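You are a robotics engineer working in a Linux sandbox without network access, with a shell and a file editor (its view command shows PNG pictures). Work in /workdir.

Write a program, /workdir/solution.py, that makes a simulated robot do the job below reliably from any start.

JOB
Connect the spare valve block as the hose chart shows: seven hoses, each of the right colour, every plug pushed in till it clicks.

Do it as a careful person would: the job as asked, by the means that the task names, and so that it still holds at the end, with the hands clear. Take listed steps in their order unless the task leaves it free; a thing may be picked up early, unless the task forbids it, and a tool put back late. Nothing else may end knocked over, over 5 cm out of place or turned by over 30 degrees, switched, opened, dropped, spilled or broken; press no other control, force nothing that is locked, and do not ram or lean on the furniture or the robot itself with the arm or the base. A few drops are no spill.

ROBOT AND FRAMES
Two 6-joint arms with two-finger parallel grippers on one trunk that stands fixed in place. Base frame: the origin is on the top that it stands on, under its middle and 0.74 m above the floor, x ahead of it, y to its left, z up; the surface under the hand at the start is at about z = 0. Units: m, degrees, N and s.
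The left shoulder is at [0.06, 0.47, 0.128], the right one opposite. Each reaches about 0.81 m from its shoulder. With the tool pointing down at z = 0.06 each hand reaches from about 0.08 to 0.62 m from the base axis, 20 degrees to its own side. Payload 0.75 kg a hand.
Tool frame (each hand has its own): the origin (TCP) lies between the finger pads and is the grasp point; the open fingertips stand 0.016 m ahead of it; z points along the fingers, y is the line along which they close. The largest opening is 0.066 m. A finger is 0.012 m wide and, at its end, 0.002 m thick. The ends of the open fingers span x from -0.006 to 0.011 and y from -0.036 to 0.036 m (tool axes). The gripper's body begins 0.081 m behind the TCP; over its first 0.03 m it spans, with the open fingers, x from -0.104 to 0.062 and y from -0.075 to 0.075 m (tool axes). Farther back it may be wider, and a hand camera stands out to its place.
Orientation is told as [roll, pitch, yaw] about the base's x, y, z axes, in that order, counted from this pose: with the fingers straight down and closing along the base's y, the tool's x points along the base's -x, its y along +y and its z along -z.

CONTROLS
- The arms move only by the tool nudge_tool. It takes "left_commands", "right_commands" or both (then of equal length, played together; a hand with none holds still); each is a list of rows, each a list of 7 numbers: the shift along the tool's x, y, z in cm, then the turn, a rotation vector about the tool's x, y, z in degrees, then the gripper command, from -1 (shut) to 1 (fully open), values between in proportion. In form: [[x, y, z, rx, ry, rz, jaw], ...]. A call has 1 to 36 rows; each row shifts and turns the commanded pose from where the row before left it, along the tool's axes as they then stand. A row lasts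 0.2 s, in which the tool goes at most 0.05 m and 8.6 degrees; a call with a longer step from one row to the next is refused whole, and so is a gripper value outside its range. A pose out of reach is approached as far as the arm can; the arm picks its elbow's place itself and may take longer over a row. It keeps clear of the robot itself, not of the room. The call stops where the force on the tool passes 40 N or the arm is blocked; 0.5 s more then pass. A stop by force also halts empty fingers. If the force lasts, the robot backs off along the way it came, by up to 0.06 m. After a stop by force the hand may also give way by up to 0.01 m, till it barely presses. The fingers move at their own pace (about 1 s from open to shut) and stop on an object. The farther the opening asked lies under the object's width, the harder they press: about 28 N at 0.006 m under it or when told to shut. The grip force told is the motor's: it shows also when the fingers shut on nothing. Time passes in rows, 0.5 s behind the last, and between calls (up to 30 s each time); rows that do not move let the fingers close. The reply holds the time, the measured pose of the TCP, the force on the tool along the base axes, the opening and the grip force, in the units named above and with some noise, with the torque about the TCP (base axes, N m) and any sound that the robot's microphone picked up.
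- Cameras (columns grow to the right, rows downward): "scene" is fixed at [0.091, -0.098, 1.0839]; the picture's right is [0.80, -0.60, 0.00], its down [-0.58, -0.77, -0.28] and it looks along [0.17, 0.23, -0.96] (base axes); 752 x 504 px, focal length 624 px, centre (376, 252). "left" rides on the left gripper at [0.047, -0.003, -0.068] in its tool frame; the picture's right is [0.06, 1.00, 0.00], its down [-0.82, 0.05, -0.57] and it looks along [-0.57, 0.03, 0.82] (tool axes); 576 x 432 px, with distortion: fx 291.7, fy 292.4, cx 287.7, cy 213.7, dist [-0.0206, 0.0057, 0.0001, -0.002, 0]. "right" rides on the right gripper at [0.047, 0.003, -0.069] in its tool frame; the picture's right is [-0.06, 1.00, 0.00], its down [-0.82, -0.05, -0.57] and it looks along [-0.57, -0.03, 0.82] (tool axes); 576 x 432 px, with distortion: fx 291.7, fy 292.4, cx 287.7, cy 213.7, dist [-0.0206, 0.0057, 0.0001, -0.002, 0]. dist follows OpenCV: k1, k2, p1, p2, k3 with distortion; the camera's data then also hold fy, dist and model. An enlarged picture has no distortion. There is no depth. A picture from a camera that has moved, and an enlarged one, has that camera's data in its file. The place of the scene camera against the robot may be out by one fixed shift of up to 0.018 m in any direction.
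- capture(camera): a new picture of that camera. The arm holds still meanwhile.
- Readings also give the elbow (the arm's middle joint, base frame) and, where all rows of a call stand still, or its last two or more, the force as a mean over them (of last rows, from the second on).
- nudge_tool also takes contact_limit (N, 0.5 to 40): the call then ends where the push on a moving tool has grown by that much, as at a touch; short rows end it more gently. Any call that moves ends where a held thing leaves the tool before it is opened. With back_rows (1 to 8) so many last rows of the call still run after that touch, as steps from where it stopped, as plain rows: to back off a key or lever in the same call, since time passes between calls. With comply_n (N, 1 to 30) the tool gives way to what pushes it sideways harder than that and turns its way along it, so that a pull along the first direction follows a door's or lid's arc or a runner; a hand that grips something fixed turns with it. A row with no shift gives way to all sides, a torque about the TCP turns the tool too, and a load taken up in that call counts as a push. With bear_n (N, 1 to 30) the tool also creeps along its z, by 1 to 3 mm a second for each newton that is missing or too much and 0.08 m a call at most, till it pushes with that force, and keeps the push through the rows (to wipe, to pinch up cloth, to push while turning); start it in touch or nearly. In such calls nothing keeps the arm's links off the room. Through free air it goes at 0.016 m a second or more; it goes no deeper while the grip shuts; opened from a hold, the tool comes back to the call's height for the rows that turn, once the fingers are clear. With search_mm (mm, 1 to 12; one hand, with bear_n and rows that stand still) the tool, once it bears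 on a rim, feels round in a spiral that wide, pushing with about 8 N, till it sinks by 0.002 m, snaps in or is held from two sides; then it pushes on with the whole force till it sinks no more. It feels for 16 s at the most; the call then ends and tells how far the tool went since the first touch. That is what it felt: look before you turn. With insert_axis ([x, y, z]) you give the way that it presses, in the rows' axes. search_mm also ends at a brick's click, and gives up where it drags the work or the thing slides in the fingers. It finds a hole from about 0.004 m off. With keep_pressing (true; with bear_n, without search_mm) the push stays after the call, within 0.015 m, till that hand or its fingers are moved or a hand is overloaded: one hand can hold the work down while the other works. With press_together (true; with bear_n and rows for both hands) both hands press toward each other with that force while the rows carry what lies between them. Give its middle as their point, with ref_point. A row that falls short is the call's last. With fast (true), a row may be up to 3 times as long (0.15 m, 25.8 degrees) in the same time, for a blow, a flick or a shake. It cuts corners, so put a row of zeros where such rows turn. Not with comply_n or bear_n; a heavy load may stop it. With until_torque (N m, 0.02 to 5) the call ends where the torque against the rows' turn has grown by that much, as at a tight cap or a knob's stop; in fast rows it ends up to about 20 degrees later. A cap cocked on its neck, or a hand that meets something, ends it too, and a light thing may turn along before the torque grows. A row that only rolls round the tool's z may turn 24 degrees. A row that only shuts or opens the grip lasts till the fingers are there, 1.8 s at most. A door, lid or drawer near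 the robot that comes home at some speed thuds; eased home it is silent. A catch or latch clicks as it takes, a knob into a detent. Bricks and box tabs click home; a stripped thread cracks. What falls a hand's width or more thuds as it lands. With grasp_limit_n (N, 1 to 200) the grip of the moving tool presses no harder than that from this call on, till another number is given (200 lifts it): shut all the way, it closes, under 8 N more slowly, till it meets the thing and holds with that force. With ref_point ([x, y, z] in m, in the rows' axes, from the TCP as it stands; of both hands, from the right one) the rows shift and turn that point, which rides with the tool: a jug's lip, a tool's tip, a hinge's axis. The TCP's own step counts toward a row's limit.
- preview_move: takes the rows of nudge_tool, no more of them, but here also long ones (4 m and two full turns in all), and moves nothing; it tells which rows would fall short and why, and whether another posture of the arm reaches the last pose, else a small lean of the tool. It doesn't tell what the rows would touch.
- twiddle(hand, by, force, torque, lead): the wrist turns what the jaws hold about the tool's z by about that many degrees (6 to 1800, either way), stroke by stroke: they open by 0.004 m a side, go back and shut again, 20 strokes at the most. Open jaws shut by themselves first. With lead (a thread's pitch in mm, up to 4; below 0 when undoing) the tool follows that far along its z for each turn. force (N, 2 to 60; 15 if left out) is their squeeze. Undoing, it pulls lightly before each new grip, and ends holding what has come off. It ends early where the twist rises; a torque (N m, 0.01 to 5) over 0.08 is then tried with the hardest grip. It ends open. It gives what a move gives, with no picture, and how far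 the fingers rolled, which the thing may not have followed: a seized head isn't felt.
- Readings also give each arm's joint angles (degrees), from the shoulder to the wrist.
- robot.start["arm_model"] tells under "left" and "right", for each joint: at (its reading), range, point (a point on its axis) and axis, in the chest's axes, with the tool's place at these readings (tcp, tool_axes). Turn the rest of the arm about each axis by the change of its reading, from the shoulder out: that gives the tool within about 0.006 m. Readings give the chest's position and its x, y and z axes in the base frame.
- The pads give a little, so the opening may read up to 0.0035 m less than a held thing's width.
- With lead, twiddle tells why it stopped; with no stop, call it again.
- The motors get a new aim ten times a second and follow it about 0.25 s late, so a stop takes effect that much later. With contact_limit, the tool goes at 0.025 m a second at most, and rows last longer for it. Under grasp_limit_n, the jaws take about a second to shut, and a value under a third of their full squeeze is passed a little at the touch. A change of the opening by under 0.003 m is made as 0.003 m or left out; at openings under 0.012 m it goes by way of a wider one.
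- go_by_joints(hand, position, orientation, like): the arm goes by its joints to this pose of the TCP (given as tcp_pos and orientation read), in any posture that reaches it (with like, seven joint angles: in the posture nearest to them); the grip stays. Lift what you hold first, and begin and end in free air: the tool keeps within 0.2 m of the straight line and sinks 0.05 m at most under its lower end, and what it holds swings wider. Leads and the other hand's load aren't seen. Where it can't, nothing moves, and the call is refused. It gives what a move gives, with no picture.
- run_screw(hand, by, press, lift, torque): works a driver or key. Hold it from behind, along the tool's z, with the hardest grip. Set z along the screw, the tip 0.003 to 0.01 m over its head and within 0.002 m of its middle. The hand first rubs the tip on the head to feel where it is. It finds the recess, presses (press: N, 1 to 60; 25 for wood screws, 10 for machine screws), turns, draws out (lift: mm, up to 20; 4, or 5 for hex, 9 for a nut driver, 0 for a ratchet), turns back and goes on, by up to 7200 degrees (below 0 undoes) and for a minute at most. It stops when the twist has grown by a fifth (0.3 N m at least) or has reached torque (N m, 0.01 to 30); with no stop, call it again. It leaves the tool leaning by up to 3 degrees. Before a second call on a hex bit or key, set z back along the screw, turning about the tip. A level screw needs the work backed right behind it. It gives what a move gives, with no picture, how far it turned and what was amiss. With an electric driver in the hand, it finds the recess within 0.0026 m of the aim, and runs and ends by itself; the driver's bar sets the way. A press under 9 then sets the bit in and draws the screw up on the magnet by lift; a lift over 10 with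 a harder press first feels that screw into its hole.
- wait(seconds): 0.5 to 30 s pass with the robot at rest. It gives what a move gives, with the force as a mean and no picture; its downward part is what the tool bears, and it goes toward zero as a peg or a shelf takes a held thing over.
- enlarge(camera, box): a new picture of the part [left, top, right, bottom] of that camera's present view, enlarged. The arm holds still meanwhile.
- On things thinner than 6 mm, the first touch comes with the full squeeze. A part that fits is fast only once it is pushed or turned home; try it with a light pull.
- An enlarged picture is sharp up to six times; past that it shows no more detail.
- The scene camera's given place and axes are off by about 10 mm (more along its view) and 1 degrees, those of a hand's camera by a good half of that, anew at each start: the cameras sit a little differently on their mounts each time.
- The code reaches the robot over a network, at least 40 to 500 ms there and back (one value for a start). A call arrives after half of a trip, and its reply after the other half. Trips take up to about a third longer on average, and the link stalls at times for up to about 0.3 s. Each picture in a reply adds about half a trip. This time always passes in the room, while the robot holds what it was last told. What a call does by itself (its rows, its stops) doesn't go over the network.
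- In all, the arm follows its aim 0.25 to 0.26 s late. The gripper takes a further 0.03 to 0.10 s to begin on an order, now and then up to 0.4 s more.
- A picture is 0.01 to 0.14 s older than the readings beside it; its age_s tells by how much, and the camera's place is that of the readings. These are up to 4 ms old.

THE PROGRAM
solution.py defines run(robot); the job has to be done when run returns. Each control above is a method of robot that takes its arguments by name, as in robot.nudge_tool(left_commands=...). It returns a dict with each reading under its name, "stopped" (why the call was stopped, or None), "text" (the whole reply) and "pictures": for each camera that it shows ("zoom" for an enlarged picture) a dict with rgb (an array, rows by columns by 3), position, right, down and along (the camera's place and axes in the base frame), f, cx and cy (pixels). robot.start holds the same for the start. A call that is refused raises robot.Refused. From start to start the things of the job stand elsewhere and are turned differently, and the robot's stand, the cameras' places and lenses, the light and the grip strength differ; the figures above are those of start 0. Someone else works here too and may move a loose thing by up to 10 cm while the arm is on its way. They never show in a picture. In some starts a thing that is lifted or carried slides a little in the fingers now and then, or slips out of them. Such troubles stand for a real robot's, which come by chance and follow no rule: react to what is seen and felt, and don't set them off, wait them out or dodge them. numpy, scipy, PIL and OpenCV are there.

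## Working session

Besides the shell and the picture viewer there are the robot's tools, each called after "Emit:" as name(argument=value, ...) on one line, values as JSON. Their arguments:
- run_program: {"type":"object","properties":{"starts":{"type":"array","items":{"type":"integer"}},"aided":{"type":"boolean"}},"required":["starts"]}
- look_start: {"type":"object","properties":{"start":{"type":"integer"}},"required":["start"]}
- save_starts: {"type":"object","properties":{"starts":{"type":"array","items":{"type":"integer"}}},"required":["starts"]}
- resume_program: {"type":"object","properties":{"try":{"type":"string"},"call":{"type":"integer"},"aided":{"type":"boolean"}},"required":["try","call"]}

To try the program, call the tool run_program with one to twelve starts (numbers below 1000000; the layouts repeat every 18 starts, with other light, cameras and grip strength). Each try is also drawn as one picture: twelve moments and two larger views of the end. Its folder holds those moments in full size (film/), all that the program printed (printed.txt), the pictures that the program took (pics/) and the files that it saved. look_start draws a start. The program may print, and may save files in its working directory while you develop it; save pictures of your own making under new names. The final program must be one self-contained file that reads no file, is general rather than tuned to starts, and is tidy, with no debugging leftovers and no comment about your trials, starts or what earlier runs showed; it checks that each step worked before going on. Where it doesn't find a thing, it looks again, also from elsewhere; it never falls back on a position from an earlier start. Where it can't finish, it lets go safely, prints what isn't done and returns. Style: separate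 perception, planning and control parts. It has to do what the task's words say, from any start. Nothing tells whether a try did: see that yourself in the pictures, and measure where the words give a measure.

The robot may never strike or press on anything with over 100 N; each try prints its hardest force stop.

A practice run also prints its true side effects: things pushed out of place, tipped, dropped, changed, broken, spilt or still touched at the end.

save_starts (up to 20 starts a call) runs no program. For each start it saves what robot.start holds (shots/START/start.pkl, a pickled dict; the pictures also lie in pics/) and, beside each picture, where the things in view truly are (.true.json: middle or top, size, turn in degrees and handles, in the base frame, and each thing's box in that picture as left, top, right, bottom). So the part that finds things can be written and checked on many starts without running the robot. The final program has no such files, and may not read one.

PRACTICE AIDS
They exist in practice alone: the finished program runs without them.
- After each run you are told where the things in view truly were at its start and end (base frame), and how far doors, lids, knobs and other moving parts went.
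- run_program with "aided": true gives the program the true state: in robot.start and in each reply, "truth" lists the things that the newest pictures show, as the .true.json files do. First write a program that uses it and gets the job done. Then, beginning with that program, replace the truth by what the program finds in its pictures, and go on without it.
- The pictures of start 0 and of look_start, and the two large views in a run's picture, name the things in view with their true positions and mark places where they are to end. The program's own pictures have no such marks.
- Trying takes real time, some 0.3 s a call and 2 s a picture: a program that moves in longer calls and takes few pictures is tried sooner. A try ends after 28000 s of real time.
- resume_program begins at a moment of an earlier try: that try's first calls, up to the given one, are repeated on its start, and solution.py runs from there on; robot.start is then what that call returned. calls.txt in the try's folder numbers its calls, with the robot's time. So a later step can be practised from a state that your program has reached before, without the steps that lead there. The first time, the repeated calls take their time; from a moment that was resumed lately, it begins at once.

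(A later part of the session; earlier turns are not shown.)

```bash
cd /workdir && cat src/k_plan.py src/m_kin.py src/n_arm.py
```

```text
# ----------------------------------------------------------------------------
# Planning
# ----------------------------------------------------------------------------

LEANS = (22.0, 14.0, 30.0)
HANG_HEIGHT = 0.26
POST_RADIUS, POST_ROOM = 0.05, 0.13
GRIPPER_POINTS = np.vstack([
    box_corners((-0.002, 0.007), (-0.015, 0.015), [0.016]),
    box_corners((-0.014, 0.014), (-0.03, 0.03), [-0.025]),
    box_corners((-0.03, 0.03), np.linspace(-0.075, 0.075, 5), (-0.078, -0.11)),
    box_corners((0.035, 0.062), (-0.025, 0.0, 0.025), (-0.068, -0.11)),
    box_corners((-0.06, -0.12), (-0.03, 0.0, 0.03), (-0.1, -0.145))])


def grip_pose(lean):
    """The tool in the frame of the plug that it holds: fingers on the hexagon's rear half, just off the table."""
    height = 0.005 * np.cos(np.radians(lean)) + 0.0074 * np.sin(np.radians(lean)) - 0.0066
    return pose([-0.004, 0.0, height], euler(0, -lean, 0) @ TOOL_DOWN) @ pose([0, 0, -0.011])


def viewing_pose(plug):
    return pose(0.11 * UP) @ plug @ grip_pose(0.0)


def level(position, yaw, roll=0.0):
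    return pose(position, euler(roll, 0, yaw))


def unrolled(frame, up=UP):
    """A plug's frame turned about its axis till its z is nearest to the given direction."""
    left = unit(np.cross(up, frame[:3, 0]))
    return pose(frame[:3, 3], np.array([frame[:3, 0], left, np.cross(frame[:3, 0], left)]).T)


def clearance(tool, block):
    """The gripper's distance from the block, the boards behind it and the robot's post."""
    points = apply(tool, GRIPPER_POINTS)
    local = apply(inverse(block), points)
    gaps = [np.linalg.norm(local - np.clip(local, part.min(0), part.max(0)), axis=1) for part in BLOCK_PARTS]
    gaps.append(np.maximum(0.115 - local[:, 0], local[:, 2] - 0.24))
    gaps.append(np.hypot(points[:, 0], points[:, 1]) - np.where(points[:, 2] < 0.1, POST_RADIUS, 0.03))
    return float(np.min(gaps))


def tail_places(block, ports, sign):
    """Where the loose ends of hoses plugged into these ports are to lie: fanned out, clear of the post."""
    places, last = {}, None
    for port in sorted(ports, key=lambda name: PORTS[name][1] * sign):
        root = apply(block, PORTS[port] - [HEX_HALF, 0, 0])
        for angle in np.arange(5.0, 60.0):
            place = root + (PLUG_TO_PLUG - 0.01) * direction(180 - angle * sign)
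            clear = np.hypot(*place[:2]) > POST_ROOM and place[1] * sign > 0.04
            if clear and (last is None or (place[1] - last[1]) * sign > 0.045):
                break
        places[port] = last = place * [1, 1, 0]
    return places


def laying_route(start, mouth, tail):
    """Plug poses that lift a hose till it hangs, set its loose end down and draw it out toward a port."""
    forward = unit((mouth[:3, 3] - tail) * [1, 1, 0])
    back = -unit(start[:3, 0] * [1, 1, 0])
    ground = start[:3, 3] * [1, 1, 0]
    top = ground + back * (0.14 if back[0] < 0 and ground[0] > mouth[0, 3] else 0.03) + HANG_HEIGHT * UP
    first, last = heading(start[:3, 0]), heading(forward)
    return [level(ground + (top - ground) * [0.2, 0.2, 0.45], first), level(top, first),
            level(tail + 0.12 * forward + HANG_HEIGHT * UP, last), level(tail + 0.125 * forward + 0.21 * UP, last),
            level(tail + 0.2 * forward + 0.12 * UP, last)]


def looping_route(start, root, mouth, arm):
    """Plug poses that bring a hose's loose end up and round to an upper port, with slack all the way."""
    first = arm.unwound(heading(start[:3, 0]))
    anchor = apply(root, [-0.03, 0, 0])
    aside = [0, -0.015 * arm.sign, 0]
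    turning = np.array([anchor[0] - 0.13, (anchor[1] + start[1, 3]) / 2, anchor[2] + 0.09])
    if abs(first) < 60 or start[0, 3] > turning[0]:
        return [level(np.r_[start[:2, 3], 0.13], first), level(apply(mouth, [-0.1, 0, 0.03]), 0.0)]
    return [level(start[:3, 3] + (anchor - start[:3, 3]) * [0.2, 0.2, 0] + 0.06 * UP, first * 0.92),
            level(turning, first * 0.62), level(apply(mouth, np.add([-0.16, 0, 0.035], aside)), first * 0.33),
            level(apply(mouth, [-0.1, 0, 0.025]), first * 0.08)]


def hose_cost(plug, course, crowding, sign):
    """How unwelcome a free hose's end is: better near, in the open and of the hose that is most in the way."""
    return (1.5 * ramp(crowding, 0.2, 0.7) + 0.8 * ramp(plug.centre[0] - course[-1, 0], -0.1, 0.1)
            + 3.0 * max(0.0, (course[:, 1] * sign).min() - 0.1) + 2.0 * (0.95 - plug.score))


# ----------------------------------------------------------------------------
# Control: one arm
# ----------------------------------------------------------------------------

MOVING_JOINTS = [0, 1, 3, 4, 5, 6]
ELBOW = 2
JOINT_STIFFNESS = np.array([200.0, 250.0, 300.0, 100.0, 250.0, 10.0])
FULL_GAP = 0.066
WRIST_MIDDLE = 65.0
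EASY_REACH = 0.575


def finger_corners(gap, side):
    """A convex body that encloses one finger, in the tool's frame."""
    tip = box_corners((-0.003, 0.0085), (-0.001, 0.003), [0.017])
    root = box_corners((-0.025, 0.025), (-0.001, 0.04), [-0.06])
    return (np.vstack([tip, root]) + [0, gap / 2, 0]) * [1, side, 1]


class Chain:
    """Forward and inverse kinematics from the robot's own arm model."""

    def __init__(self, start, side):
        model = start["arm_model"][side]
        chest = pose(start["chest position"], Rotation.from_matrix(np.transpose(start["chest axes"])).as_matrix())
        self.rest = np.radians(model["at"])[MOVING_JOINTS]
        self.limits = np.radians(model["range"])[MOVING_JOINTS]
        self.points = apply(chest, model["point"])[MOVING_JOINTS]
        self.axes = np.array([unit(chest[:3, :3] @ model["axis"][j]) for j in MOVING_JOINTS])
        self.cross = np.array([np.cross(np.eye(3), axis) for axis in self.axes])
        self.tool = chest @ pose(model["tcp"], Rotation.from_matrix(np.transpose(model["tool_axes"])).as_matrix())

    def frames(self, joints):
        frames = [np.eye(4)]
        for angle, cross, point in zip(joints - self.rest, self.cross, self.points):
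            rotation = np.eye(3) + np.sin(angle) * cross + (1 - np.cos(angle)) * cross @ cross
            frames.append(frames[-1] @ pose(point - rotation @ point, rotation))
        return np.array(frames[1:])

    def forward(self, joints):
        return self.frames(joints)[-1] @ self.tool

    def jacobian(self, joints):
        frames = self.frames(joints)
        axes = np.einsum("nij,nj->ni", frames[:, :3, :3], self.axes)
        points = np.einsum("nij,nj->ni", frames[:, :3, :3], self.points) + frames[:, :3, 3]
        return np.vstack([np.cross(axes, (frames[-1] @ self.tool)[:3, 3] - points).T, axes.T])

    def inverse(self, target, joints):
        """The joint angles nearest to the given ones that reach the pose, or None."""
        for _ in range(40):
            error = difference(target, self.forward(joints))
            if np.abs(error).max() < 1e-5:
                return joints
            jacobian = self.jacobian(joints)
            step = np.linalg.solve(jacobian.T @ jacobian + 1e-5 * np.eye(6), jacobian.T @ error)
            joints = joints + step * min(1.0, 0.4 / np.abs(step).max())
        return None

    def within_reach(self, tool):
        """This pose, drawn level toward the shoulder if the arm would be nearly straight in it."""
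        out = apply(tool @ inverse(self.tool), self.points[4]) - self.points[1]
        excess = np.linalg.norm(out[:2]) - np.sqrt(max(EASY_REACH ** 2 - out[2] ** 2, 0.0))
        return pose(-max(excess, 0.0) * unit(out * [1, 1, 0])) @ tool

    def margin(self, joints):
        """How far, in degrees, the nearest joint is from its limit."""
        return np.degrees(np.minimum(joints - self.limits[:, 0], self.limits[:, 1] - joints).min())


def between(start, end, shift, degrees):
    """Evenly spaced poses after the start up to the end, in steps no longer than those given."""
    six = difference(end, start)
    count = max(1, int(np.ceil(max(np.linalg.norm(six[:3]) / shift, np.degrees(np.linalg.norm(six[3:])) / degrees))))
    return [pose(start[:3, 3] + six[:3] * t, turn(six[3:] * t) @ start[:3, :3]) for t in np.arange(1, count + 1) / count]


class Setback(Exception):
    """A step has not worked; the hand has to recover and look again."""


class OutOfReach(Setback):
    """A pose that the arm cannot take."""


class Arm:
    """Moves one arm in true coordinates: it allows for joint offsets and for friction in the joints."""

    def __init__(self, robot, side):
        self.robot, self.side = robot, side
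        self.sign = 1.0 if side == "left" else -1.0
        self.chain = Chain(robot.start, side)
        self.offsets = np.zeros(6)
        self.mount_error = np.zeros(6)
        self.jaw, self.clicks = 1.0, 0
        self.joints = self.chain.rest
        self._read(robot.start)
        self.aim = self.chain.forward(self.joints)
        self.moving = np.zeros(6)
        self.lens = View(robot.start["pictures"][side])
        camera = self.lens.reported
        self.given_mount = pose([0.047, -0.003 * self.sign, -0.0686], self.aim[:3, :3].T @ camera[:3, :3])
        self.camera_bias = camera[:3, 3] - (self.aim @ self.given_mount)[:3, 3]

    def _read(self, reply):
        def own(name):
            return np.array(reply[f"{self.side}_{name}"], float)
        coarse = np.radians(own("joint angles"))[MOVING_JOINTS]
        read = pose(own("tcp_pos"), euler(*own("orientation")) @ TOOL_DOWN)
        weights = np.array([1e4] * 3 + [1e3] * 3)
        rows = np.vstack([self.chain.jacobian(coarse) * weights[:, None], np.eye(6) * 1e3])
        misfit = np.r_[difference(read, self.chain.forward(coarse)) * weights, np.zeros(6)]
        self.joints = coarse + np.linalg.lstsq(rows, misfit, rcond=None)[0]
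        self.force, self.gap = own("force"), float(own("finger_gap"))
        self.clicks += any(word in str(reply.get("heard", "")) for word in ("snap", "click"))
        self.reply = reply

    @property
    def tool(self):
        return self.chain.forward(self.joints + self.offsets)

    @property
    def mount(self):
        return self.given_mount @ small_pose(self.mount_error)

    @property
    def command(self):
        joints = self.chain.inverse(self.aim, self.joints)
        return self.joints if joints is None else joints

    def look(self, box=None):
        """A new picture from the hand's camera, with the joint angles and the camera pose that go with it."""
        if box is None:
            view = View(self.robot.capture(camera=self.side)["pictures"][self.side])
        else:
            view = View(self.robot.enlarge(camera=self.side, box=[int(b) for b in box])["pictures"]["zoom"])
        read = pose(-self.camera_bias) @ view.reported @ inverse(self.given_mount)
        joints = self.chain.inverse(read, self.joints)
        view.joints = self.joints = self.joints if joints is None else joints
        view.camera = self.tool @ self.mount
        for side in (-1, 1):
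            view.hide(apply(inverse(self.mount), finger_corners(self.gap, side)))
        return view

    def zoom(self, point, radius):
        """An enlarged picture of what lies within this radius of a point."""
        seen = apply(inverse(self.tool @ self.mount), point)
        half = max(self.lens.size[1] / 12, radius / seen[2] * self.lens.focal[0]) * self.lens.size / self.lens.size[1]
        half = np.minimum(half, self.lens.size / 2)
        middle = np.clip(self.lens.pixels(seen), half, self.lens.size - half)
        return self.look(np.r_[middle - half, middle + half])

    def unwound(self, yaw):
        """The same heading, counted within the turn that this arm's wrist has."""
        return wrap(yaw + WRIST_MIDDLE * self.sign) - WRIST_MIDDLE * self.sign

    def sweep(self, start, end, shift, degrees):
        """Poses along a straight line that turn about the vertical the way the wrist allows."""
        first, last = (self.unwound(heading(frame[:3, 1]) - 90) for frame in (start, end))
        tilts = [euler(0, 0, -yaw) @ frame[:3, :3] for yaw, frame in ((first, start), (last, end))]
        tilt, way = turn_vector(tilts[1] @ tilts[0].T), end[:3, 3] - start[:3, 3]
        count = np.ceil(max(np.linalg.norm(way) / shift, np.hypot(last - first, np.degrees(np.linalg.norm(tilt))) / degrees, 1))
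        return [pose(start[:3, 3] + way * t, euler(0, 0, first + (last - first) * t) @ turn(tilt * t) @ tilts[0])
                for t in np.arange(1, count + 1) / count]

    def solve(self, waypoints, shift=0.03, degrees=6.0):
        """Joint readings along straight lines through the waypoints; raises OutOfReach."""
        joints, least = self.joints + self.offsets, min(2.0, self.chain.margin(self.joints) - 0.3)
        here, path = self.tool, []
        for waypoint in waypoints:
            for here in self.sweep(here, waypoint, shift, degrees):
                joints = self.chain.inverse(here, joints)
                if joints is None or self.chain.margin(joints - self.offsets) < least:
                    raise OutOfReach(f"the {self.side} arm cannot reach {here[:3, 3].round(3)}")
                path.append(joints - self.offsets)
        return path

    def lag(self, joints, moving):
        """How far each joint's command has to lead it so that it moves in the given sense."""
        reach = np.linalg.norm((self.chain.forward(joints)[:3, 3] - self.chain.points[0])[:2])
        forward = np.array([0.12, 0.75, 0.35, 0.35, 0.3, 0.15])
        backward = np.array([0.12, max(0.3, 3.7 * reach - 0.55), 0.4, 0.05, 0.35, 0.15])
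        return np.radians(np.where(moving > 0, forward, backward) * moving)

    def send(self, aims, still=0, **options):
        """Run through commanded poses, in as few calls as they fit. Returns why it stopped, or None."""
        rows = []
        for target in list(aims) + [aims[-1] if aims else self.aim] * still:
            for aim in between(self.aim, target, 0.048, 8.4):
                step = inverse(self.aim) @ aim
                rows.append([*(step[:3, 3] * 100).tolist(), *np.degrees(turn_vector(step[:3, :3])).tolist(), self.jaw])
                self.aim = aim
        for first in range(0, len(rows), 36):
            self._read(self.robot.nudge_tool(**{f"{self.side}_commands": rows[first:first + 36]}, **options))
            if self.reply["stopped"]:
                self.aim, self.moving = self.chain.forward(self.joints), np.zeros(6)
                return self.reply["stopped"]
        return None

    def follow(self, path, still=0, **options):
        """Run along a path of joint readings, leading each joint by its friction."""
        aims, last = [], self.joints
        for joints in path:
            self.moving = np.where(np.abs(joints - last) > np.radians(0.1), np.sign(joints - last), self.moving)
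            aims.append(self.chain.forward(joints + self.lag(joints, self.moving)))
            last = joints
        return self.send(aims, still, **options)

    def move(self, *waypoints, shift=0.03, degrees=6.0, still=0, **options):
        return self.follow(self.solve(waypoints, shift, degrees), still, **options)

    def creep(self, targets):
        """Pass through nearby poses one call at a time, each time making up for what the joints fell short."""
        for target in targets:
            step = self.solve([target])[-1] - self.joints
            lead = self.command - self.joints
            sense = np.where(np.abs(step) > np.radians(0.03), np.sign(step), 0.0)
            needed = 0.8 * self.lag(self.joints, sense)
            lead = np.where(sense * (needed - lead) > 0, needed, lead)
            lead = np.clip(lead, 1.6 * self.lag(self.joints, -np.ones(6)), 1.6 * self.lag(self.joints, np.ones(6)))
            self.moving = np.where(sense != 0, sense, self.moving)
            stopped = self.send([self.chain.forward(self.joints + step + lead)], still=1)
            if stopped:
                raise Setback(stopped)

    def press(self, line, point, newtons, advance):
        """Push along a frame's x by so much more, drawing a point of the tool toward that line."""
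        tool = self.tool
        jacobian = self.chain.jacobian(self.joints + self.offsets)
        jacobian[:3] += np.cross(jacobian[3:].T, tool[:3, :3] @ point).T
        error = -apply(inverse(line) @ tool, point)
        force = line[:3, :3] @ np.r_[newtons, np.clip(error[1:] * 1000, -2, 2)]
        step = jacobian[:3].T @ force / JOINT_STIFFNESS + np.linalg.solve(jacobian, np.r_[line[:3, 0] * advance, 0, 0, 0])
        return self.send([self.chain.forward(self.command + step)], still=1)

    def relax(self):
        self.send([self.chain.forward(self.joints)], still=1)
        self.moving = np.zeros(6)

    def grip(self, gap):
        self.jaw = float(np.clip(2 * gap / FULL_GAP - 1, -1, 1))
        self.send([], still=1)


class Calibration:
    """Fits an arm's joint offsets, its camera's mount and the block's place to its views of the block."""

    SPREAD = np.r_[1e-4, np.radians([0.7, 1.0, 2.5, 2.5, 2.5]), [0.007] * 3, np.radians([0.7] * 3), 0.1, 0.1, 0.001, 0.3]

    def __init__(self, arm):
        self.arm, self.sightings = arm, []
        self.values, self.block = np.zeros(16), None

    def _block(self, values):
        return pose(self.first + values[12:15], turn(UP * values[15]))

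    def _misfit(self, scaled):
        values, arm = scaled * self.SPREAD, self.arm
        mount, block = arm.given_mount @ small_pose(values[6:12]), self._block(values)
        weights = np.array([1 / 0.0006] * 3 + [1 / np.radians(0.25)] * 3)
        errors = [difference(arm.chain.forward(joints + values[:6]) @ mount @ seen, block) * weights
                  for joints, seen in self.sightings]
        return np.concatenate([e / (1 + e @ e / 60) ** 0.25 for e in errors] + [scaled])

    def add(self, view, seen):
        if not self.sightings:
            self.first = np.r_[(view.camera @ seen)[:2, 3], LOWER_ROW_HEIGHT]
        self.sightings.append((view.joints, seen))
        self.values = least_squares(self._misfit, self.values / self.SPREAD, max_nfev=15).x * self.SPREAD
        self.arm.offsets, self.arm.mount_error = self.values[:6], self.values[6:12]
        self.block = self._block(self.values)
```

```bash
cd /workdir && cat src/p_hand.py src/r_job.py
```

```text
# ----------------------------------------------------------------------------
# Control: what one hand does with a plug
# ----------------------------------------------------------------------------

TRAVEL_HEIGHT = 0.17
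PICK_GAP, RELEASE_GAP, HOSE_GAP = 0.027, 0.026, 0.0068
LYING_SPREAD = np.r_[0.003, 0.003, 0.002, np.radians([5, 5, 7])]
HELD_SPREAD = np.r_[0.004, 0.0012, 0.003, np.radians([5, 9, 3])]
PORT_SPREAD = np.r_[0.004, 0.0015, 0.0015, np.radians([15, 4, 4])]
GOOD_FIT = 0.19
STARTED_DEPTH, HOME_DEPTH = 0.0035, 0.0118
PUSH_POSE = pose([-0.015, 0, -0.003]) @ grip_pose(18.0)
SHOVES = (20.0, 26.0, 32.0, 32.0)


def camera_pose(position, roll, pitch, yaw, sign):
    """A tool pose given for the left hand, mirrored for the right one."""
    return pose(np.multiply(position, [1, sign, 1]), euler(roll * sign, pitch, yaw * sign) @ TOOL_DOWN)


def at_depth(mouth, depth):
    """The frame of a plug whose tip is so deep in a port."""
    return mouth @ pose([depth - STEM_TIP, 0, 0])


class Hand(Arm):
    def __init__(self, robot, side):
        super().__init__(robot, side)
        self.block = None
        self.held = None

    def go(self, *waypoints, still=0, shift=0.04, degrees=7.5):
        stopped = self.move(*waypoints, shift=shift, degrees=degrees, still=still)
        if stopped:
            raise Setback(stopped)

    def overhead(self, tool):
        return self.chain.within_reach(pose(max(0.0, TRAVEL_HEIGHT - tool[2, 3]) * UP) @ tool)

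    def travel(self, target, still=2):
        """Go to a pose by way of a height that clears the block, through the middle of the arm's range if need be."""
        up, over = self.overhead(self.tool), self.overhead(target)
        try:
            self.go(up, over, target, still=still)
        except OutOfReach:
            self.go(up, camera_pose([0.28, 0.25, 0.22], 0, 0, -60, self.sign), over, target, still=still)

    def park(self):
        self.travel(camera_pose([0.2, 0.42, 0.3], 0, 0, -20, self.sign), still=0)

    def calibrate(self):
        """Find the block, then learn the arm's errors from several views of it."""
        calibration = Calibration(self)
        for position, *angles in (([0.24, 0.10, 0.16], 0, -50, -22), ([0.22, 0.03, 0.14], 0, -45, 0),
                                  ([0.22, -0.02, 0.14], -10, -30, 0), ([0.2, 0.15, 0.2], 0, -35, -35)):
            self.go(camera_pose(position, *angles, self.sign), still=2)
            view = self.look()
            found = find_block(view)
            if found:
                calibration.add(view, found[0])
                break
        else:
            raise Setback("the valve block was not found")
        for position, *angles in (([-0.14, 0.15, 0.09], 0, -20, -40), ([-0.11, 0.06, 0.14], 0, -8, 0),
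                                  ([-0.09, 0.03, 0.08], -20, -35, 0), ([-0.12, 0.05, 0.06], 10, -40, 20)):
            targets = (calibration.block @ camera_pose(np.add(position, [0, aside, 0]), *angles, self.sign)
                       for aside in np.arange(0, 0.11, 0.02))
            target = next((t for t in targets if self.ease(t) > 0), None)
            if target is None:
                continue
            self.go(target, still=2)
            view = self.look()
            found = find_block(view) if len(calibration.sightings) == 1 else None
            found = found or track_block(view, inverse(view.camera) @ calibration.block)
            if found and len(found[1]) >= 12:
                calibration.add(view, found[0])
        if len(calibration.sightings) < 3:
            raise Setback("too few views of the valve block")
        self.block = calibration.block

    def ease(self, *waypoints):
        """Degrees by which the elbow stays more bent than 40 at the last waypoint; very low if out of reach."""
        try:
            return np.degrees(self.solve(waypoints, 0.06, 20.0)[-1][ELBOW]) - 40.0
        except OutOfReach:
            return -np.inf

    def mouth(self, port):
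        return self.block @ pose(PORTS[port])

    def survey(self, survey, place, aside):
        """Add a view of the strip of table whose outer edge lies this far to the hand's side of the block's middle."""
        self.jaw = 1.0
        aside += self.block[1, 3] * self.sign - 0.045
        self.travel(self.chain.within_reach(camera_pose([place, aside, 0.25], 0, 0, -90, self.sign)))
        survey.add(self.look())

    def locate(self, plug, lean):
        """Look at a plug again, twice and ever closer, and return its exact frame."""
        self.travel(self.chain.within_reach(viewing_pose(plug.frame)))
        near = Survey(self.block)
        near.add(self.look(), 0.2)
        offsets = [np.linalg.norm(p.centre - plug.centre) + 0.0004 * abs(wrap(p.yaw - plug.yaw))
                   if p.colour == plug.colour and p.score > 0.6 else np.inf for p in near.plugs]
        if min(offsets, default=np.inf) > 0.022:
            raise Setback("the plug is no longer where it was seen")
        plug = near.plugs[int(np.argmin(offsets))]
        self.jaw = 2 * PICK_GAP / FULL_GAP - 1
        self.go(pose(0.045 * UP) @ plug.frame @ grip_pose(lean), still=2)
        view = self.zoom(plug.centre, 0.035)
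        fitted, quality = fit_plug(view, inverse(view.camera) @ plug.frame, LYING_SPREAD)
        if quality < GOOD_FIT:
            raise Setback("the plug's outline was not found")
        frame = unrolled(view.camera @ fitted)
        if frame[2, 3] < PLUG_HEIGHT + 0.003:
            return level(np.r_[frame[:2, 3], max(frame[2, 3], PLUG_HEIGHT)], heading(frame[:3, 0]))
        return frame

    def pick(self, frame, lean):
        target = frame @ grip_pose(lean)
        self.go(pose(0.025 * UP) @ target, still=3, shift=0.01)
        self.creep([pose(height * UP) @ target for height in (0.012, 0.004, 0.0005, 0.0005)])
        self.grip(0.0)
        self.send([], still=1)
        if not 0.0125 < self.gap < 0.0175:
            raise Setback(f"the fingers closed to {self.gap * 1000:.1f} mm instead of on a plug")
        self.held = inverse(grip_pose(lean))

    def carry(self, frames, still=0, shift=0.03):
        self.go(*[frame @ inverse(self.held) for frame in frames], still=still, shift=shift)
        if self.gap < 0.009:
            raise Setback("the plug has left the fingers")

    def examine(self, mouth, guess, spread):
        """A close picture of a plug at a port. Returns the port's frame and the plug's as they are seen."""
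        view = self.zoom(apply(guess, [0.012, 0, 0]), 0.033)
        fitted, quality = fit_plug(view, inverse(view.camera) @ guess, spread)
        if quality < GOOD_FIT:
            raise Setback("the plug's outline was not found at the port")
        ring = fit_ring(view, inverse(view.camera) @ unrolled(mouth))
        if ring is not None:
            mouth = pose((view.camera @ ring)[:3, 3], mouth[:3, :3])
        return mouth, unrolled(view.camera @ fitted, guess[:3, 2])

    def rolled(self, mouth):
        """A port's frame with the least roll about its axis that leaves the arm bent enough to push."""
        mouths = [mouth @ level([0, 0, 0], 0, -roll * self.sign) for roll in range(0, 26, 5)]
        eases = [self.ease(m @ pose([-0.06, 0, 0.06]) @ inverse(self.held), m @ inverse(self.held)) for m in mouths]
        return mouths[np.argmax(np.minimum(eases, 8.0))]

    def start_plug(self, mouth):
        """Line the held plug up with a port and slide its stem in. Returns the port's frame and the depth."""
        for height in (0.0, 0.0007, -0.0007, 0.0):
            self.carry([at_depth(mouth, -0.035)], shift=0.015)
            for _ in range(3):
                self.carry([at_depth(mouth, -0.018)], still=2, shift=0.012)
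                before = self.held
                mouth, _ = self.check_hold(mouth)
                if np.linalg.norm(difference(self.held, before)[3:]) < np.radians(8):
                    break
            self.slide_in(mouth @ pose(height * UP))
            mouth, tip = self.check_hold(mouth)
            if tip[0] > STARTED_DEPTH and np.linalg.norm(tip[1:]) < 0.0025:
                return mouth, tip[0]
        raise Setback("the plug did not enter the port")

    def check_hold(self, mouth):
        """Measure how the plug sits in the fingers. Returns the port's frame and the plug's tip in it."""
        mouth, plug = self.examine(mouth, self.tool @ self.held, HELD_SPREAD)
        self.held = inverse(self.tool) @ plug
        return mouth, apply(inverse(mouth) @ plug, [STEM_TIP, 0, 0])

    def slide_in(self, mouth):
        """Push the stem gently into the port, as far as the seal."""
        self.creep([at_depth(mouth, depth) @ inverse(self.held) for depth in (-0.013, -0.009, -0.006, -0.0035, -0.0015)])
        for step in range(14):
            stopped = self.press(mouth, apply(self.held, [0.012, 0, 0]), 1.2, 0.001)
            depth = apply(inverse(mouth) @ self.tool @ self.held, [STEM_TIP, 0, 0])[0]
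            if stopped or depth > 0.0065 or np.linalg.norm(self.force) > 33 or (step > 8 and depth < 0.002):
                break
        self.relax()

    def push_home(self, mouth, depth, clicks):
        """Take the hose loosely behind the plug's collar and push on the collar till the plug clicks."""
        self.held = None
        for attempt, shove in enumerate(SHOVES):
            if self.clicks > clicks:
                return
            self.grip(RELEASE_GAP)
            self.go(at_depth(mouth, depth - 0.009) @ PUSH_POSE, still=1, shift=0.01)
            mouth, plug = self.examine(mouth, at_depth(mouth, depth), PORT_SPREAD)
            depth = apply(inverse(mouth) @ plug, [STEM_TIP, 0, 0])[0]
            if depth > HOME_DEPTH and attempt > 1:
                return
            collar = apply(plug, [COLLAR_END, 0, 0])
            contact = pose(collar, mouth[:3, :3]) @ pose([-COLLAR_END, 0, 0]) @ PUSH_POSE
            self.creep([pose(-0.005 * mouth[:3, 0]) @ contact])
            self.grip(HOSE_GAP)
            self.creep([pose(-back * mouth[:3, 0]) @ contact for back in (0.002, 0.0)])
            point = apply(inverse(self.tool), collar) * [1, 0, 1]
            for step in range(8):
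                stopped = self.press(mouth, point, 3.5, 0.0)
                if stopped or self.clicks > clicks or (step > 1 and np.linalg.norm(self.force) > 26):
                    break
            if not stopped and self.clicks == clicks:
                self.press(mouth, point, shove, 0.003)
            self.relax()
        if self.clicks == clicks:
            raise Setback("the plug did not click home")

    def let_go(self):
        """Open the fingers a little and draw them out of whatever lies around them."""
        self.held = None
        self.grip(max(RELEASE_GAP, self.gap))
        tool = self.tool
        self.go(pose(-0.025 * unit(tool[:3, 2] * [0, 1, 1])) @ tool, self.chain.within_reach(pose(0.07 * UP) @ tool), shift=0.02)


# ----------------------------------------------------------------------------
# The job
# ----------------------------------------------------------------------------

HOSE_VIEWS = ([(0.25, 0.16), (0.26, 0.29)], [(0.27, 0.42)], [(0.2, 0.23), (0.4, 0.24), (0.4, 0.37)], [(0.3, 0.53), (0.26, 0.03)])
TAIL_VIEWS = ([(0.23, 0.12), (0.23, 0.23)], [(0.28, 0.34), (0.28, 0.01), (0.32, 0.17)])
ATTEMPTS = 4


class Job:
    def __init__(self, robot):
        self.hands = [Hand(robot, "left"), Hand(robot, "right")]
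        self.active = None
        self.chart = {}
        self.home, self.started = set(), {}
        self.last_seen, self.misses = {}, []

    def use(self, hand):
        """Make this the working hand, with the other one out of its way."""
        if hand is not self.active:
            next(other for other in self.hands if other is not hand).park()
            self.active = hand
        if hand.block is None:
            hand.calibrate()

    def hand_for(self, lower):
        return self.hands[int(PORTS[lower][1] + PORTS[self.chart[lower][0]][1] < 0)]

    def is_in(self, port):
        return port in self.home or port in self.started

    def look_for(self, hand, views, choose):
        """Survey the table, from more places if need be, till a choice can be made among its plugs."""
        survey = Survey(hand.block)
        roots = {port: colour for port, (upper, colour) in self.chart.items()
                 if self.is_in(port) and not self.is_in(upper)}
        for places in views:
            for place in places:
                hand.survey(survey, *place)
            tails, free = sort_plugs(survey, roots, self.last_seen)
            self.last_seen.update({port: apply(inverse(hand.block), plug.centre) for port, plug in tails.items()})
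            options = choose(survey, tails, free)
            if options and (places is views[-1] or min(option[0] for option in options) < 1.2 + 0.6 * views.index(places)):
                return min(options, key=lambda option: option[0])[1:]
        raise Setback("no plug was found that the hand can take")

    def grips(self, hand, plug, route):
        """(cost, plug, lean) for each way to take a plug that lets the arm go along its route."""
        missed = sum(np.linalg.norm(place - plug.centre) < 0.02 for place in self.misses)
        options = []
        for rank, lean in enumerate(LEANS):
            tool = plug.frame @ grip_pose(lean)
            room = min(clearance(pose(height * UP) @ tool, hand.block) for height in (0.0, 0.045))
            above = hand.chain.within_reach(viewing_pose(plug.frame))
            if room > 0.006 and np.isfinite(hand.ease(above, tool, *[f @ grip_pose(lean) for f in route(plug.frame)])):
                options.append((0.1 * rank + 2 * ramp(room, 0.025, 0.006) + 1.2 * missed, plug, lean))
        return options

    def fetch_hose(self, hand, port):
        """Take a free hose of the port's colour and lay it out so that the held plug is before the port."""
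        ports = [name for name in self.chart if self.hand_for(name) is hand]
        mouth, tail = hand.mouth(port), tail_places(hand.block, ports, hand.sign)[port]

        def route(frame):
            return laying_route(frame, mouth, tail)

        def choose(survey, _, free):
            return [(cost + hose_cost(plug, course, survey.crowding(plug), hand.sign), plug, lean)
                    for plug, course in free if plug.colour == self.chart[port][1]
                    for cost, _, lean in self.grips(hand, plug, route)]
        frame = self.take(hand, *self.look_for(hand, HOSE_VIEWS, choose))
        way_back = [level(apply(mouth, [-0.11, 0, 0]) * [1, 1, 0] + height * UP, 0.0) for height in (0.05, 0.012)]
        return route(frame), way_back

    def fetch_tail(self, hand, lower):
        """Take the loose end of the hose in a lower port and bring it round before its upper port."""
        root, mouth = seated_frame(hand.block, lower), hand.mouth(self.chart[lower][0])

        def route(frame):
            return looping_route(frame, root, mouth, hand)

        def choose(_, tails, __):
            return self.grips(hand, tails[lower], route) if lower in tails else []
        frame = self.take(hand, *self.look_for(hand, TAIL_VIEWS, choose))
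        return route(frame), route(frame)[::-1] + [pose(0.005 * UP) @ frame]

    def take(self, hand, plug, lean):
        self.misses.append(plug.centre)
        frame = hand.locate(plug, lean)
        hand.pick(frame, lean)
        self.misses.pop()
        return frame

    def connect(self, lower, port):
        """One attempt to get a plug of the hose that belongs to a lower port home in one of its two ports."""
        hand, way_back = self.hand_for(lower), []
        try:
            self.use(hand)
            if port in self.started:
                hand.grip(RELEASE_GAP)
                hand.travel(at_depth(self.started[port][0], -0.002) @ PUSH_POSE)
            else:
                route, later = (self.fetch_hose if port == lower else self.fetch_tail)(hand, lower)
                hand.carry(route, still=1)
                way_back, clicks = later, hand.clicks
                self.started[port] = (*hand.start_plug(hand.rolled(hand.mouth(port))), clicks)
            hand.push_home(*self.started[port])
            self.home.add(port)
            del self.started[port]
            hand.let_go()
        except Setback as setback:
            print(f"port {port}: {setback}")
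            self.recover(hand, way_back)

    def recover(self, hand, way_back):
        """Put down what the hand still holds and lift the hand clear."""
        try:
            if hand.held is not None and hand.gap > 0.009:
                plug = hand.tool @ hand.held
                hand.carry([pose(-0.03 * plug[:3, 0]) @ plug] + way_back, still=1)
        except Setback as setback:
            print(f"while putting a plug down: {setback}")
        try:
            hand.let_go()
        except Setback as setback:
            print(f"while lifting the hand: {setback}")

    def work(self):
        lowers = sorted(self.chart, key=lambda name: (self.hands.index(self.hand_for(name)), abs(PORTS[name][1])))
        uppers = sorted(lowers, key=lambda name: (-self.hands.index(self.hand_for(name)), abs(PORTS[self.chart[name][0]][1])))
        for steps in ([(lower, lower) for lower in lowers], [(lower, self.chart[lower][0]) for lower in uppers]):
            for lower, port in steps * 2:
                for _ in range(ATTEMPTS):
                    if port not in self.home and (port == lower or lower in self.home):
                        self.connect(lower, port)
```

```bash
cd /workdir && cat dev/lib.py dev/spy.py dev/data.py dev/stats.py dev/mont.py; ls runs; nproc; ls runs/029* 
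```

```text
import glob,json,pickle,sys,os,time
sys.path.insert(0,'/workdir/dev')
for _f in sorted(glob.glob('/workdir/src/[a-y]_*.py')): exec(compile(open(_f).read(),_f,'exec'))
from mont import mont
from plot import plot,grid
np.set_printoptions(precision=4,suppress=True,linewidth=160)
def load(path):
    p=json.load(open(path[:-4]+'.json'));p['rgb']=cv2.imread(path)[...,::-1];return View(p)
def bgr(v): return np.ascontiguousarray(np.clip(v.rgb if hasattr(v,'rgb') else v,0,255).astype(np.uint8)[...,::-1])
def rpy(R): return Rotation.from_matrix(R).as_euler('xyz',degrees=True)
def drawblock(im,v,B,good=()):
    for m in MARKS:
        p=v.pixels(apply(B,m.centre))
        if v.shows(p): cv2.circle(im,tuple(np.round(p*8).astype(int)),16,(0,255,0) if m in good else (0,0,255),-1,cv2.LINE_AA,3)
    return im
from exp import *
import lib,traceback,functools
G_=lib.__dict__
OUT=[];DETAIL=[]
CHART={'1':('C','blue'),'2':('A','blue'),'3':('D','blue'),'4':('B','blue'),'5':('G','black'),'6':('E','black'),'7':('F','red')}
def dp(*a): DETAIL.append(' '.join(map(str,a)))
def pack(v):
    d=dict(v.__dict__);d['rgb']=v.rgb.astype(np.uint8);d.pop('materials',0);return d
def mm(x): return (np.asarray(x)*1000).round(1)
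def wrapf(name,after,owner=None):
    f=getattr(owner,name) if owner else G_[name]
    f=getattr(f,'_orig',f)
    def g(*a,**k):
        r=f(*a,**k);after(r,*a,**k);return r
    g._orig=f
    if owner: setattr(owner,name,g)
    else: G_[name]=g
ROBOT=[None]
def ncall(): r=ROBOT[0];return len(r.log)-1+r.__dict__.get('base',0)
def _fit(r,v,g,sp,**k):
    e=inverse(g)@r[0];dp('   #%d'%len(OUT),'call',ncall(),'fit q %.2f'%r[1],mm(e[:3,3]),rpy(e[:3,:3]).round(1));OUT.append(dict(tag='fit',v=pack(v),guess=g,P=r[0],q=r[1],spread=sp))
def _ring(r,v,m):
    dp('   ring',None if r is None else mm((inverse(m)@r)[:3,3]))
def _press(r,h,mouth,point,n,adv):
    dp('   press',n,mm(apply(inverse(mouth)@h.tool,point)),(h.force@mouth[:3,:3]).round(0),round(h.gap*1000,1),h.reply.get('heard',''),'STOP' if r else '')
def _creep(r,h,t):
    d=difference(h.tool,t[-1]);dp('   creep err',mm(d[:3]),np.degrees(d[3:]).round(1),'F',h.force)
def _exam(r,h,*a):
    e=inverse(r[0])@r[1];dp('   tip',mm(apply(e,[STEM_TIP,0,0])),'collar',mm(apply(e,[COLLAR_END,0,0])),'clicks',h.clicks)
def _send(r,h,*a,**k):
    if r: dp('   stop:',r[:110])
def _look(r,job,h,*a): dp('  chose',r[0].colour,mm(r[0].centre),round(r[0].yaw),'score %.2f'%r[0].score,'lean',r[1])
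def _sort(r,S,roots,ls):
    dp('  tails',{k:(*(p.centre[:2]*1000).round().astype(int).tolist(),round(p.yaw)) for k,p in r[0].items()},'missing',[k for k in roots if k not in r[0]],'free',len(r[1]))
    OUT.append(dict(tag='survey',views=[pack(v) for v in S.views],block=S.block,roots=dict(roots),last=dict(ls)))
def _conn(r,job,lower,port):
    dp('==',port,'home' if port in job.home else 'FAILED','call',ncall(),'t',job.active.reply['time_s']);checkpoint(ROBOT[0],None,job)
wrapf('fit_plug',_fit);wrapf('fit_ring',_ring);wrapf('press',_press,Arm);wrapf('creep',_creep,Arm);wrapf('examine',_exam,Hand);wrapf('send',_send,Arm)
wrapf('look_for',_look,Job);wrapf('sort_plugs',_sort);wrapf('connect',_conn,Job)
def _print(*a): print(*a);dp('!!',*a)
G_['print']=_print
def spied(main):
    def run(robot):
        robot=ROBOT[0]=Log(robot);t=time.time()
        try: main(robot)
        except Exception: traceback.print_exc(file=sys.stdout)
        finally:
            robot.save();pickle.dump(OUT,open('data.pkl','wb'));open('detail.txt','w').write('\n'.join(DETAIL)+'\n')
    return run
class _P(pickle.Pickler):
    def persistent_id(s,o): return 'robot' if isinstance(o,Log) else None
def checkpoint(robot,tag,*objs):
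    n=ncall()
    with open(f'ck_{n}.pkl','wb') as f: _P(f).dump(objs)
    if tag: print('CK',n,tag)
def resume(robot,run,n):
    class U(pickle.Unpickler):
        def persistent_load(s,p): return robot
    robot.base=n
    return U(open(f'/workdir/runs/{run}/ck_{n}.pkl','rb')).load()
from exp import *
def unpack(d):
    v=View.__new__(View);v.__dict__.update(d);v.rgb=v.rgb.astype(np.float32);return v
def survey(s):
    d=pickle.load(open(glob.glob(f'/workdir/runs/02[01]_start{s}/data.pkl')[0],'rb'))
    for a in d.values():
        a['views']=[unpack(v) for v in a['views']];arm=a['arm'];a['mount']=mount=arm['given_mount']@small_pose(arm['mount_error'])
        for v in a['views']:
            v.hidden=np.zeros(v.rgb.shape[:2],np.uint8)
            for sg in (-1,1): v.hide(apply(inverse(mount),finger_corners(0.066,sg)))
    return d
def true_plugs(s):
    out={}
    for f in glob.glob(f'/workdir/shots/{s}/pics/*.true.json'):
        col=None
        for t in json.load(open(f))['things']:
            if 'air hose' in t['name']: col=t['name'].split()[0]
            if t['name']=='hose plug': out[tuple(t['centre'])]=(t['yaw']+90,t['tilt'],col)
    return out
def ortho(v,x0,x1,y0,y1,step=0.001,z=0.007):
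    g=plane_grid(np.array([(x0+x1)/2,(y0+y1)/2,z]),np.array([0,-1.,0]),np.array([-1.,0,0]),(y1-y0)/2,(x1-x0)/2,step)
    im,ok=v.sample(apply(inverse(v.camera),g));return im*ok[...,None]
def tile(ims,c,out='/workdir/v/a.png'):
    h=max(i.shape[0] for i in ims);w=max(i.shape[1] for i in ims);r=(len(ims)+c-1)//c
    M=np.zeros((r*h,c*w,3),np.uint8)
    for k,i in enumerate(ims): M[k//c*h:k//c*h+i.shape[0],k%c*w:k%c*w+i.shape[1]]=i
    cv2.imwrite(out,M)
def drawplug(im,v,P,col=(0,255,0),k=1):
    pts,tan=plug_edges(inverse(P)[:3,3])
    for p,t in zip(pts,tan):
        q=((v.pixels(apply(P,[p-t*.3,p+t*.3]))+.5)*k-.5)*8
        cv2.line(im,tuple(q[0].astype(int)),tuple(q[1].astype(int)),col,1,cv2.LINE_AA,3)
    return im
def closeups(s,run='022'):
    D=pickle.load(open(f'/workdir/runs/{run}_start{s}/data.pkl','rb'))
    for d in D: d['v']=unpack(d['v'])
    return D
def crop(v,P,w=400,h=500,gamma=.7,R=0.032):
    k=h/(2*R/P[2,3]*v.focal[0]);im=cv2.resize(bgr(np.clip((v.rgb/255)**gamma*255,0,255)),None,fx=k,fy=k,interpolation=cv2.INTER_CUBIC);drawplug(im,v,P,k=k)
    c=(v.pixels(P[:3,3])*k).astype(int);im=cv2.copyMakeBorder(im,h,h,w,w,0);return im[c[1]+h//2:c[1]+h+h//2,c[0]+w//2:c[0]+w+w//2]
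def offline(run,n):
    class U(pickle.Unpickler):
        def persistent_load(s,p): return None
    return U(open(f'/workdir/runs/{run}/ck_{n}.pkl','rb')).load()[0]
def surveys(run):
    out=[]
    for d in pickle.load(open(f'/workdir/runs/{run}/data.pkl','rb')):
        if d['tag']=='survey': out.append(d)
    return out
def resurvey(d):
    S=Survey(d['block'])
    for v in d['views']: S.add(unpack(v))
    return S
def draw_survey(S,tails,free,k=.7,box=(0.0,0.65,-0.55,0.55)):
    x0,x1,y0,y1=box;im=None
    for v in S.views:
        o=ortho(v,*box);g=plane_grid(np.array([(x0+x1)/2,(y0+y1)/2,0]),np.array([0,-1.,0]),np.array([-1.,0,0]),(y1-y0)/2,(x1-x0)/2,0.001)
        dist=np.where(o.sum(-1)>0,np.linalg.norm(g-v.camera[:3,3],axis=-1),9)
        if im is None: im,best=o,dist
        else: m=dist<best;im[m]=o[m];best=np.minimum(best,dist)
    im=bgr(im);px=lambda P:(int((y1-P[1])*1000),int((x1-P[0])*1000))
    for p in S.plugs:
        if p.score>0.6: cv2.arrowedLine(im,px(p.centre),px(apply(p.frame,[0.03,0,0])),(0,0,255),1)
    for p,c in free:
        cv2.polylines(im,[np.array([px(q) for q in c])],False,(0,255,0),1);cv2.putText(im,'%.2f'%p.score,px(p.centre+[0,-0.01,0]),0,0.55,(255,0,255),2)
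    for n,p in tails.items(): cv2.putText(im,n,px(p.centre+[-0.04,0.005,0]),0,0.8,(0,255,255),2)
    return cv2.resize(im,None,fx=k,fy=k,interpolation=cv2.INTER_AREA)
import sys,re,glob
for r in sys.argv[1:]:
  for f in sorted(glob.glob(f'/workdir/runs/{r}*/detail.txt')):
    L=open(f).read().split('\n');out=[];cur='';n1=0;q=[]
    for l in L:
        if ' fit q' in l: q.append(float(l.split('fit q')[1].split()[0]))
        if l.startswith('   press 1.2'): n1+=1
        elif n1 and not l.startswith('   stop'): cur+='s%d'%n1;n1=0
        if re.match(r'   press [23]\d',l): cur+='!' if 'snap' in l else 'X'
        elif l.startswith('   press') and 'snap' in l: cur+='*'
        if l.startswith('   ring None'): cur+='r'
        if l.startswith('=='): out.append(l[3]+':'+cur+('' if 'home' in l else '(F)'));cur=''
    print(f.split('/')[-2],' '.join(out),'minq %.2f'%min(q or [0]))
import sys, cv2, numpy as np, os
def mont(files,out,cols=2,w=None,flip=False,label=True):
    ims=[]
    for f in files:
        im=cv2.imread(f) if isinstance(f,str) else f
        if flip: im=np.ascontiguousarray(im[::-1,::-1])
        if w: im=cv2.resize(im,(w,int(im.shape[0]*w/im.shape[1])),interpolation=cv2.INTER_AREA if w<im.shape[1] else cv2.INTER_CUBIC)
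        if label and isinstance(f,str): cv2.putText(im,os.path.basename(f)[:-4],(4,16),0,0.5,(0,255,0),1)
        ims.append(im)
    W=max(i.shape[1] for i in ims)
    rows=[]
    for k in range(0,len(ims),cols):
        r=ims[k:k+cols];H=max(i.shape[0] for i in r)
        c=np.zeros((H,W*cols,3),np.uint8)
        for j,i in enumerate(r): c[:i.shape[0],j*W:j*W+i.shape[1]]=i
        rows.append(c)
    cv2.imwrite(out,np.vstack(rows))
if __name__=='__main__':
    import argparse
    a=argparse.ArgumentParser();a.add_argument('f',nargs='+');a.add_argument('-o',default='/workdir/v/a.png');a.add_argument('-c',type=int,default=2);a.add_argument('-w',type=int);a.add_argument('-r',action='store_true')
    a=a.parse_args();mont(a.f,a.o,a.c,a.w,a.r)
002_start1
003_start0
004_start0
005_start0
006_start0
006_start14
006_start9
007_start0
008_start14
009_start14
010_start14
011_start14
012_start14
013_start14
014_start14
015_start14
016_start14
017_start14
018_start14
019_start0
019_start1
019_start2
019_start3
019_start4
019_start5
019_start6
019_start7
019_start8
020_start0
020_start1
020_start2
020_start3
020_start4
020_start5
020_start6
020_start7
020_start8
021_start10
021_start11
021_start12
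021_start13
021_start14
021_start15
021_start16
021_start17
021_start9
022_start10
022_start14
022_start3
022_start7
023_start10
023_start3
024_start10
024_start3
025_start3
026_start3
027_start3
028_start3
028_start7
029_start4
029_start5
029_start7
029_start8
2
runs/029_start4:
calls.txt
ck_131.pkl
ck_151.pkl
ck_208.pkl
ck_259.pkl
ck_319.pkl
ck_371.pkl
ck_423.pkl
ck_473.pkl
ck_524.pkl
ck_615.pkl
ck_685.pkl
ck_69.pkl
ck_734.pkl
ck_777.pkl
ck_803.pkl
ck_821.pkl
ck_883.pkl
data.pkl
detail.txt
film
film.png
log.pkl
pics
printed.txt
solution.py

runs/029_start5:
calls.txt
ck_130.pkl
ck_182.pkl
ck_234.pkl
ck_302.pkl
ck_357.pkl
ck_411.pkl
ck_460.pkl
ck_513.pkl
ck_565.pkl
ck_617.pkl
ck_669.pkl
ck_721.pkl
ck_78.pkl
ck_782.pkl
data.pkl
detail.txt
film
film.png
log.pkl
pics
printed.txt
solution.py

runs/029_start7:
calls.txt
ck_118.pkl
ck_174.pkl
ck_228.pkl
ck_310.pkl
ck_361.pkl
ck_410.pkl
ck_496.pkl
ck_548.pkl
ck_639.pkl
ck_65.pkl
ck_708.pkl
ck_761.pkl
ck_812.pkl
ck_862.pkl
ck_913.pkl
data.pkl
detail.txt
film
film.png
log.pkl
pics
printed.txt
solution.py

runs/029_start8:
calls.txt
ck_111.pkl
ck_162.pkl
ck_215.pkl
ck_281.pkl
ck_299.pkl
ck_317.pkl
ck_369.pkl
ck_389.pkl
ck_407.pkl
ck_454.pkl
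ck_507.pkl
ck_556.pkl
ck_60.pkl
ck_606.pkl
ck_660.pkl
ck_712.pkl
data.pkl
detail.txt
film
film.png
log.pkl
pics
printed.txt
solution.py
```

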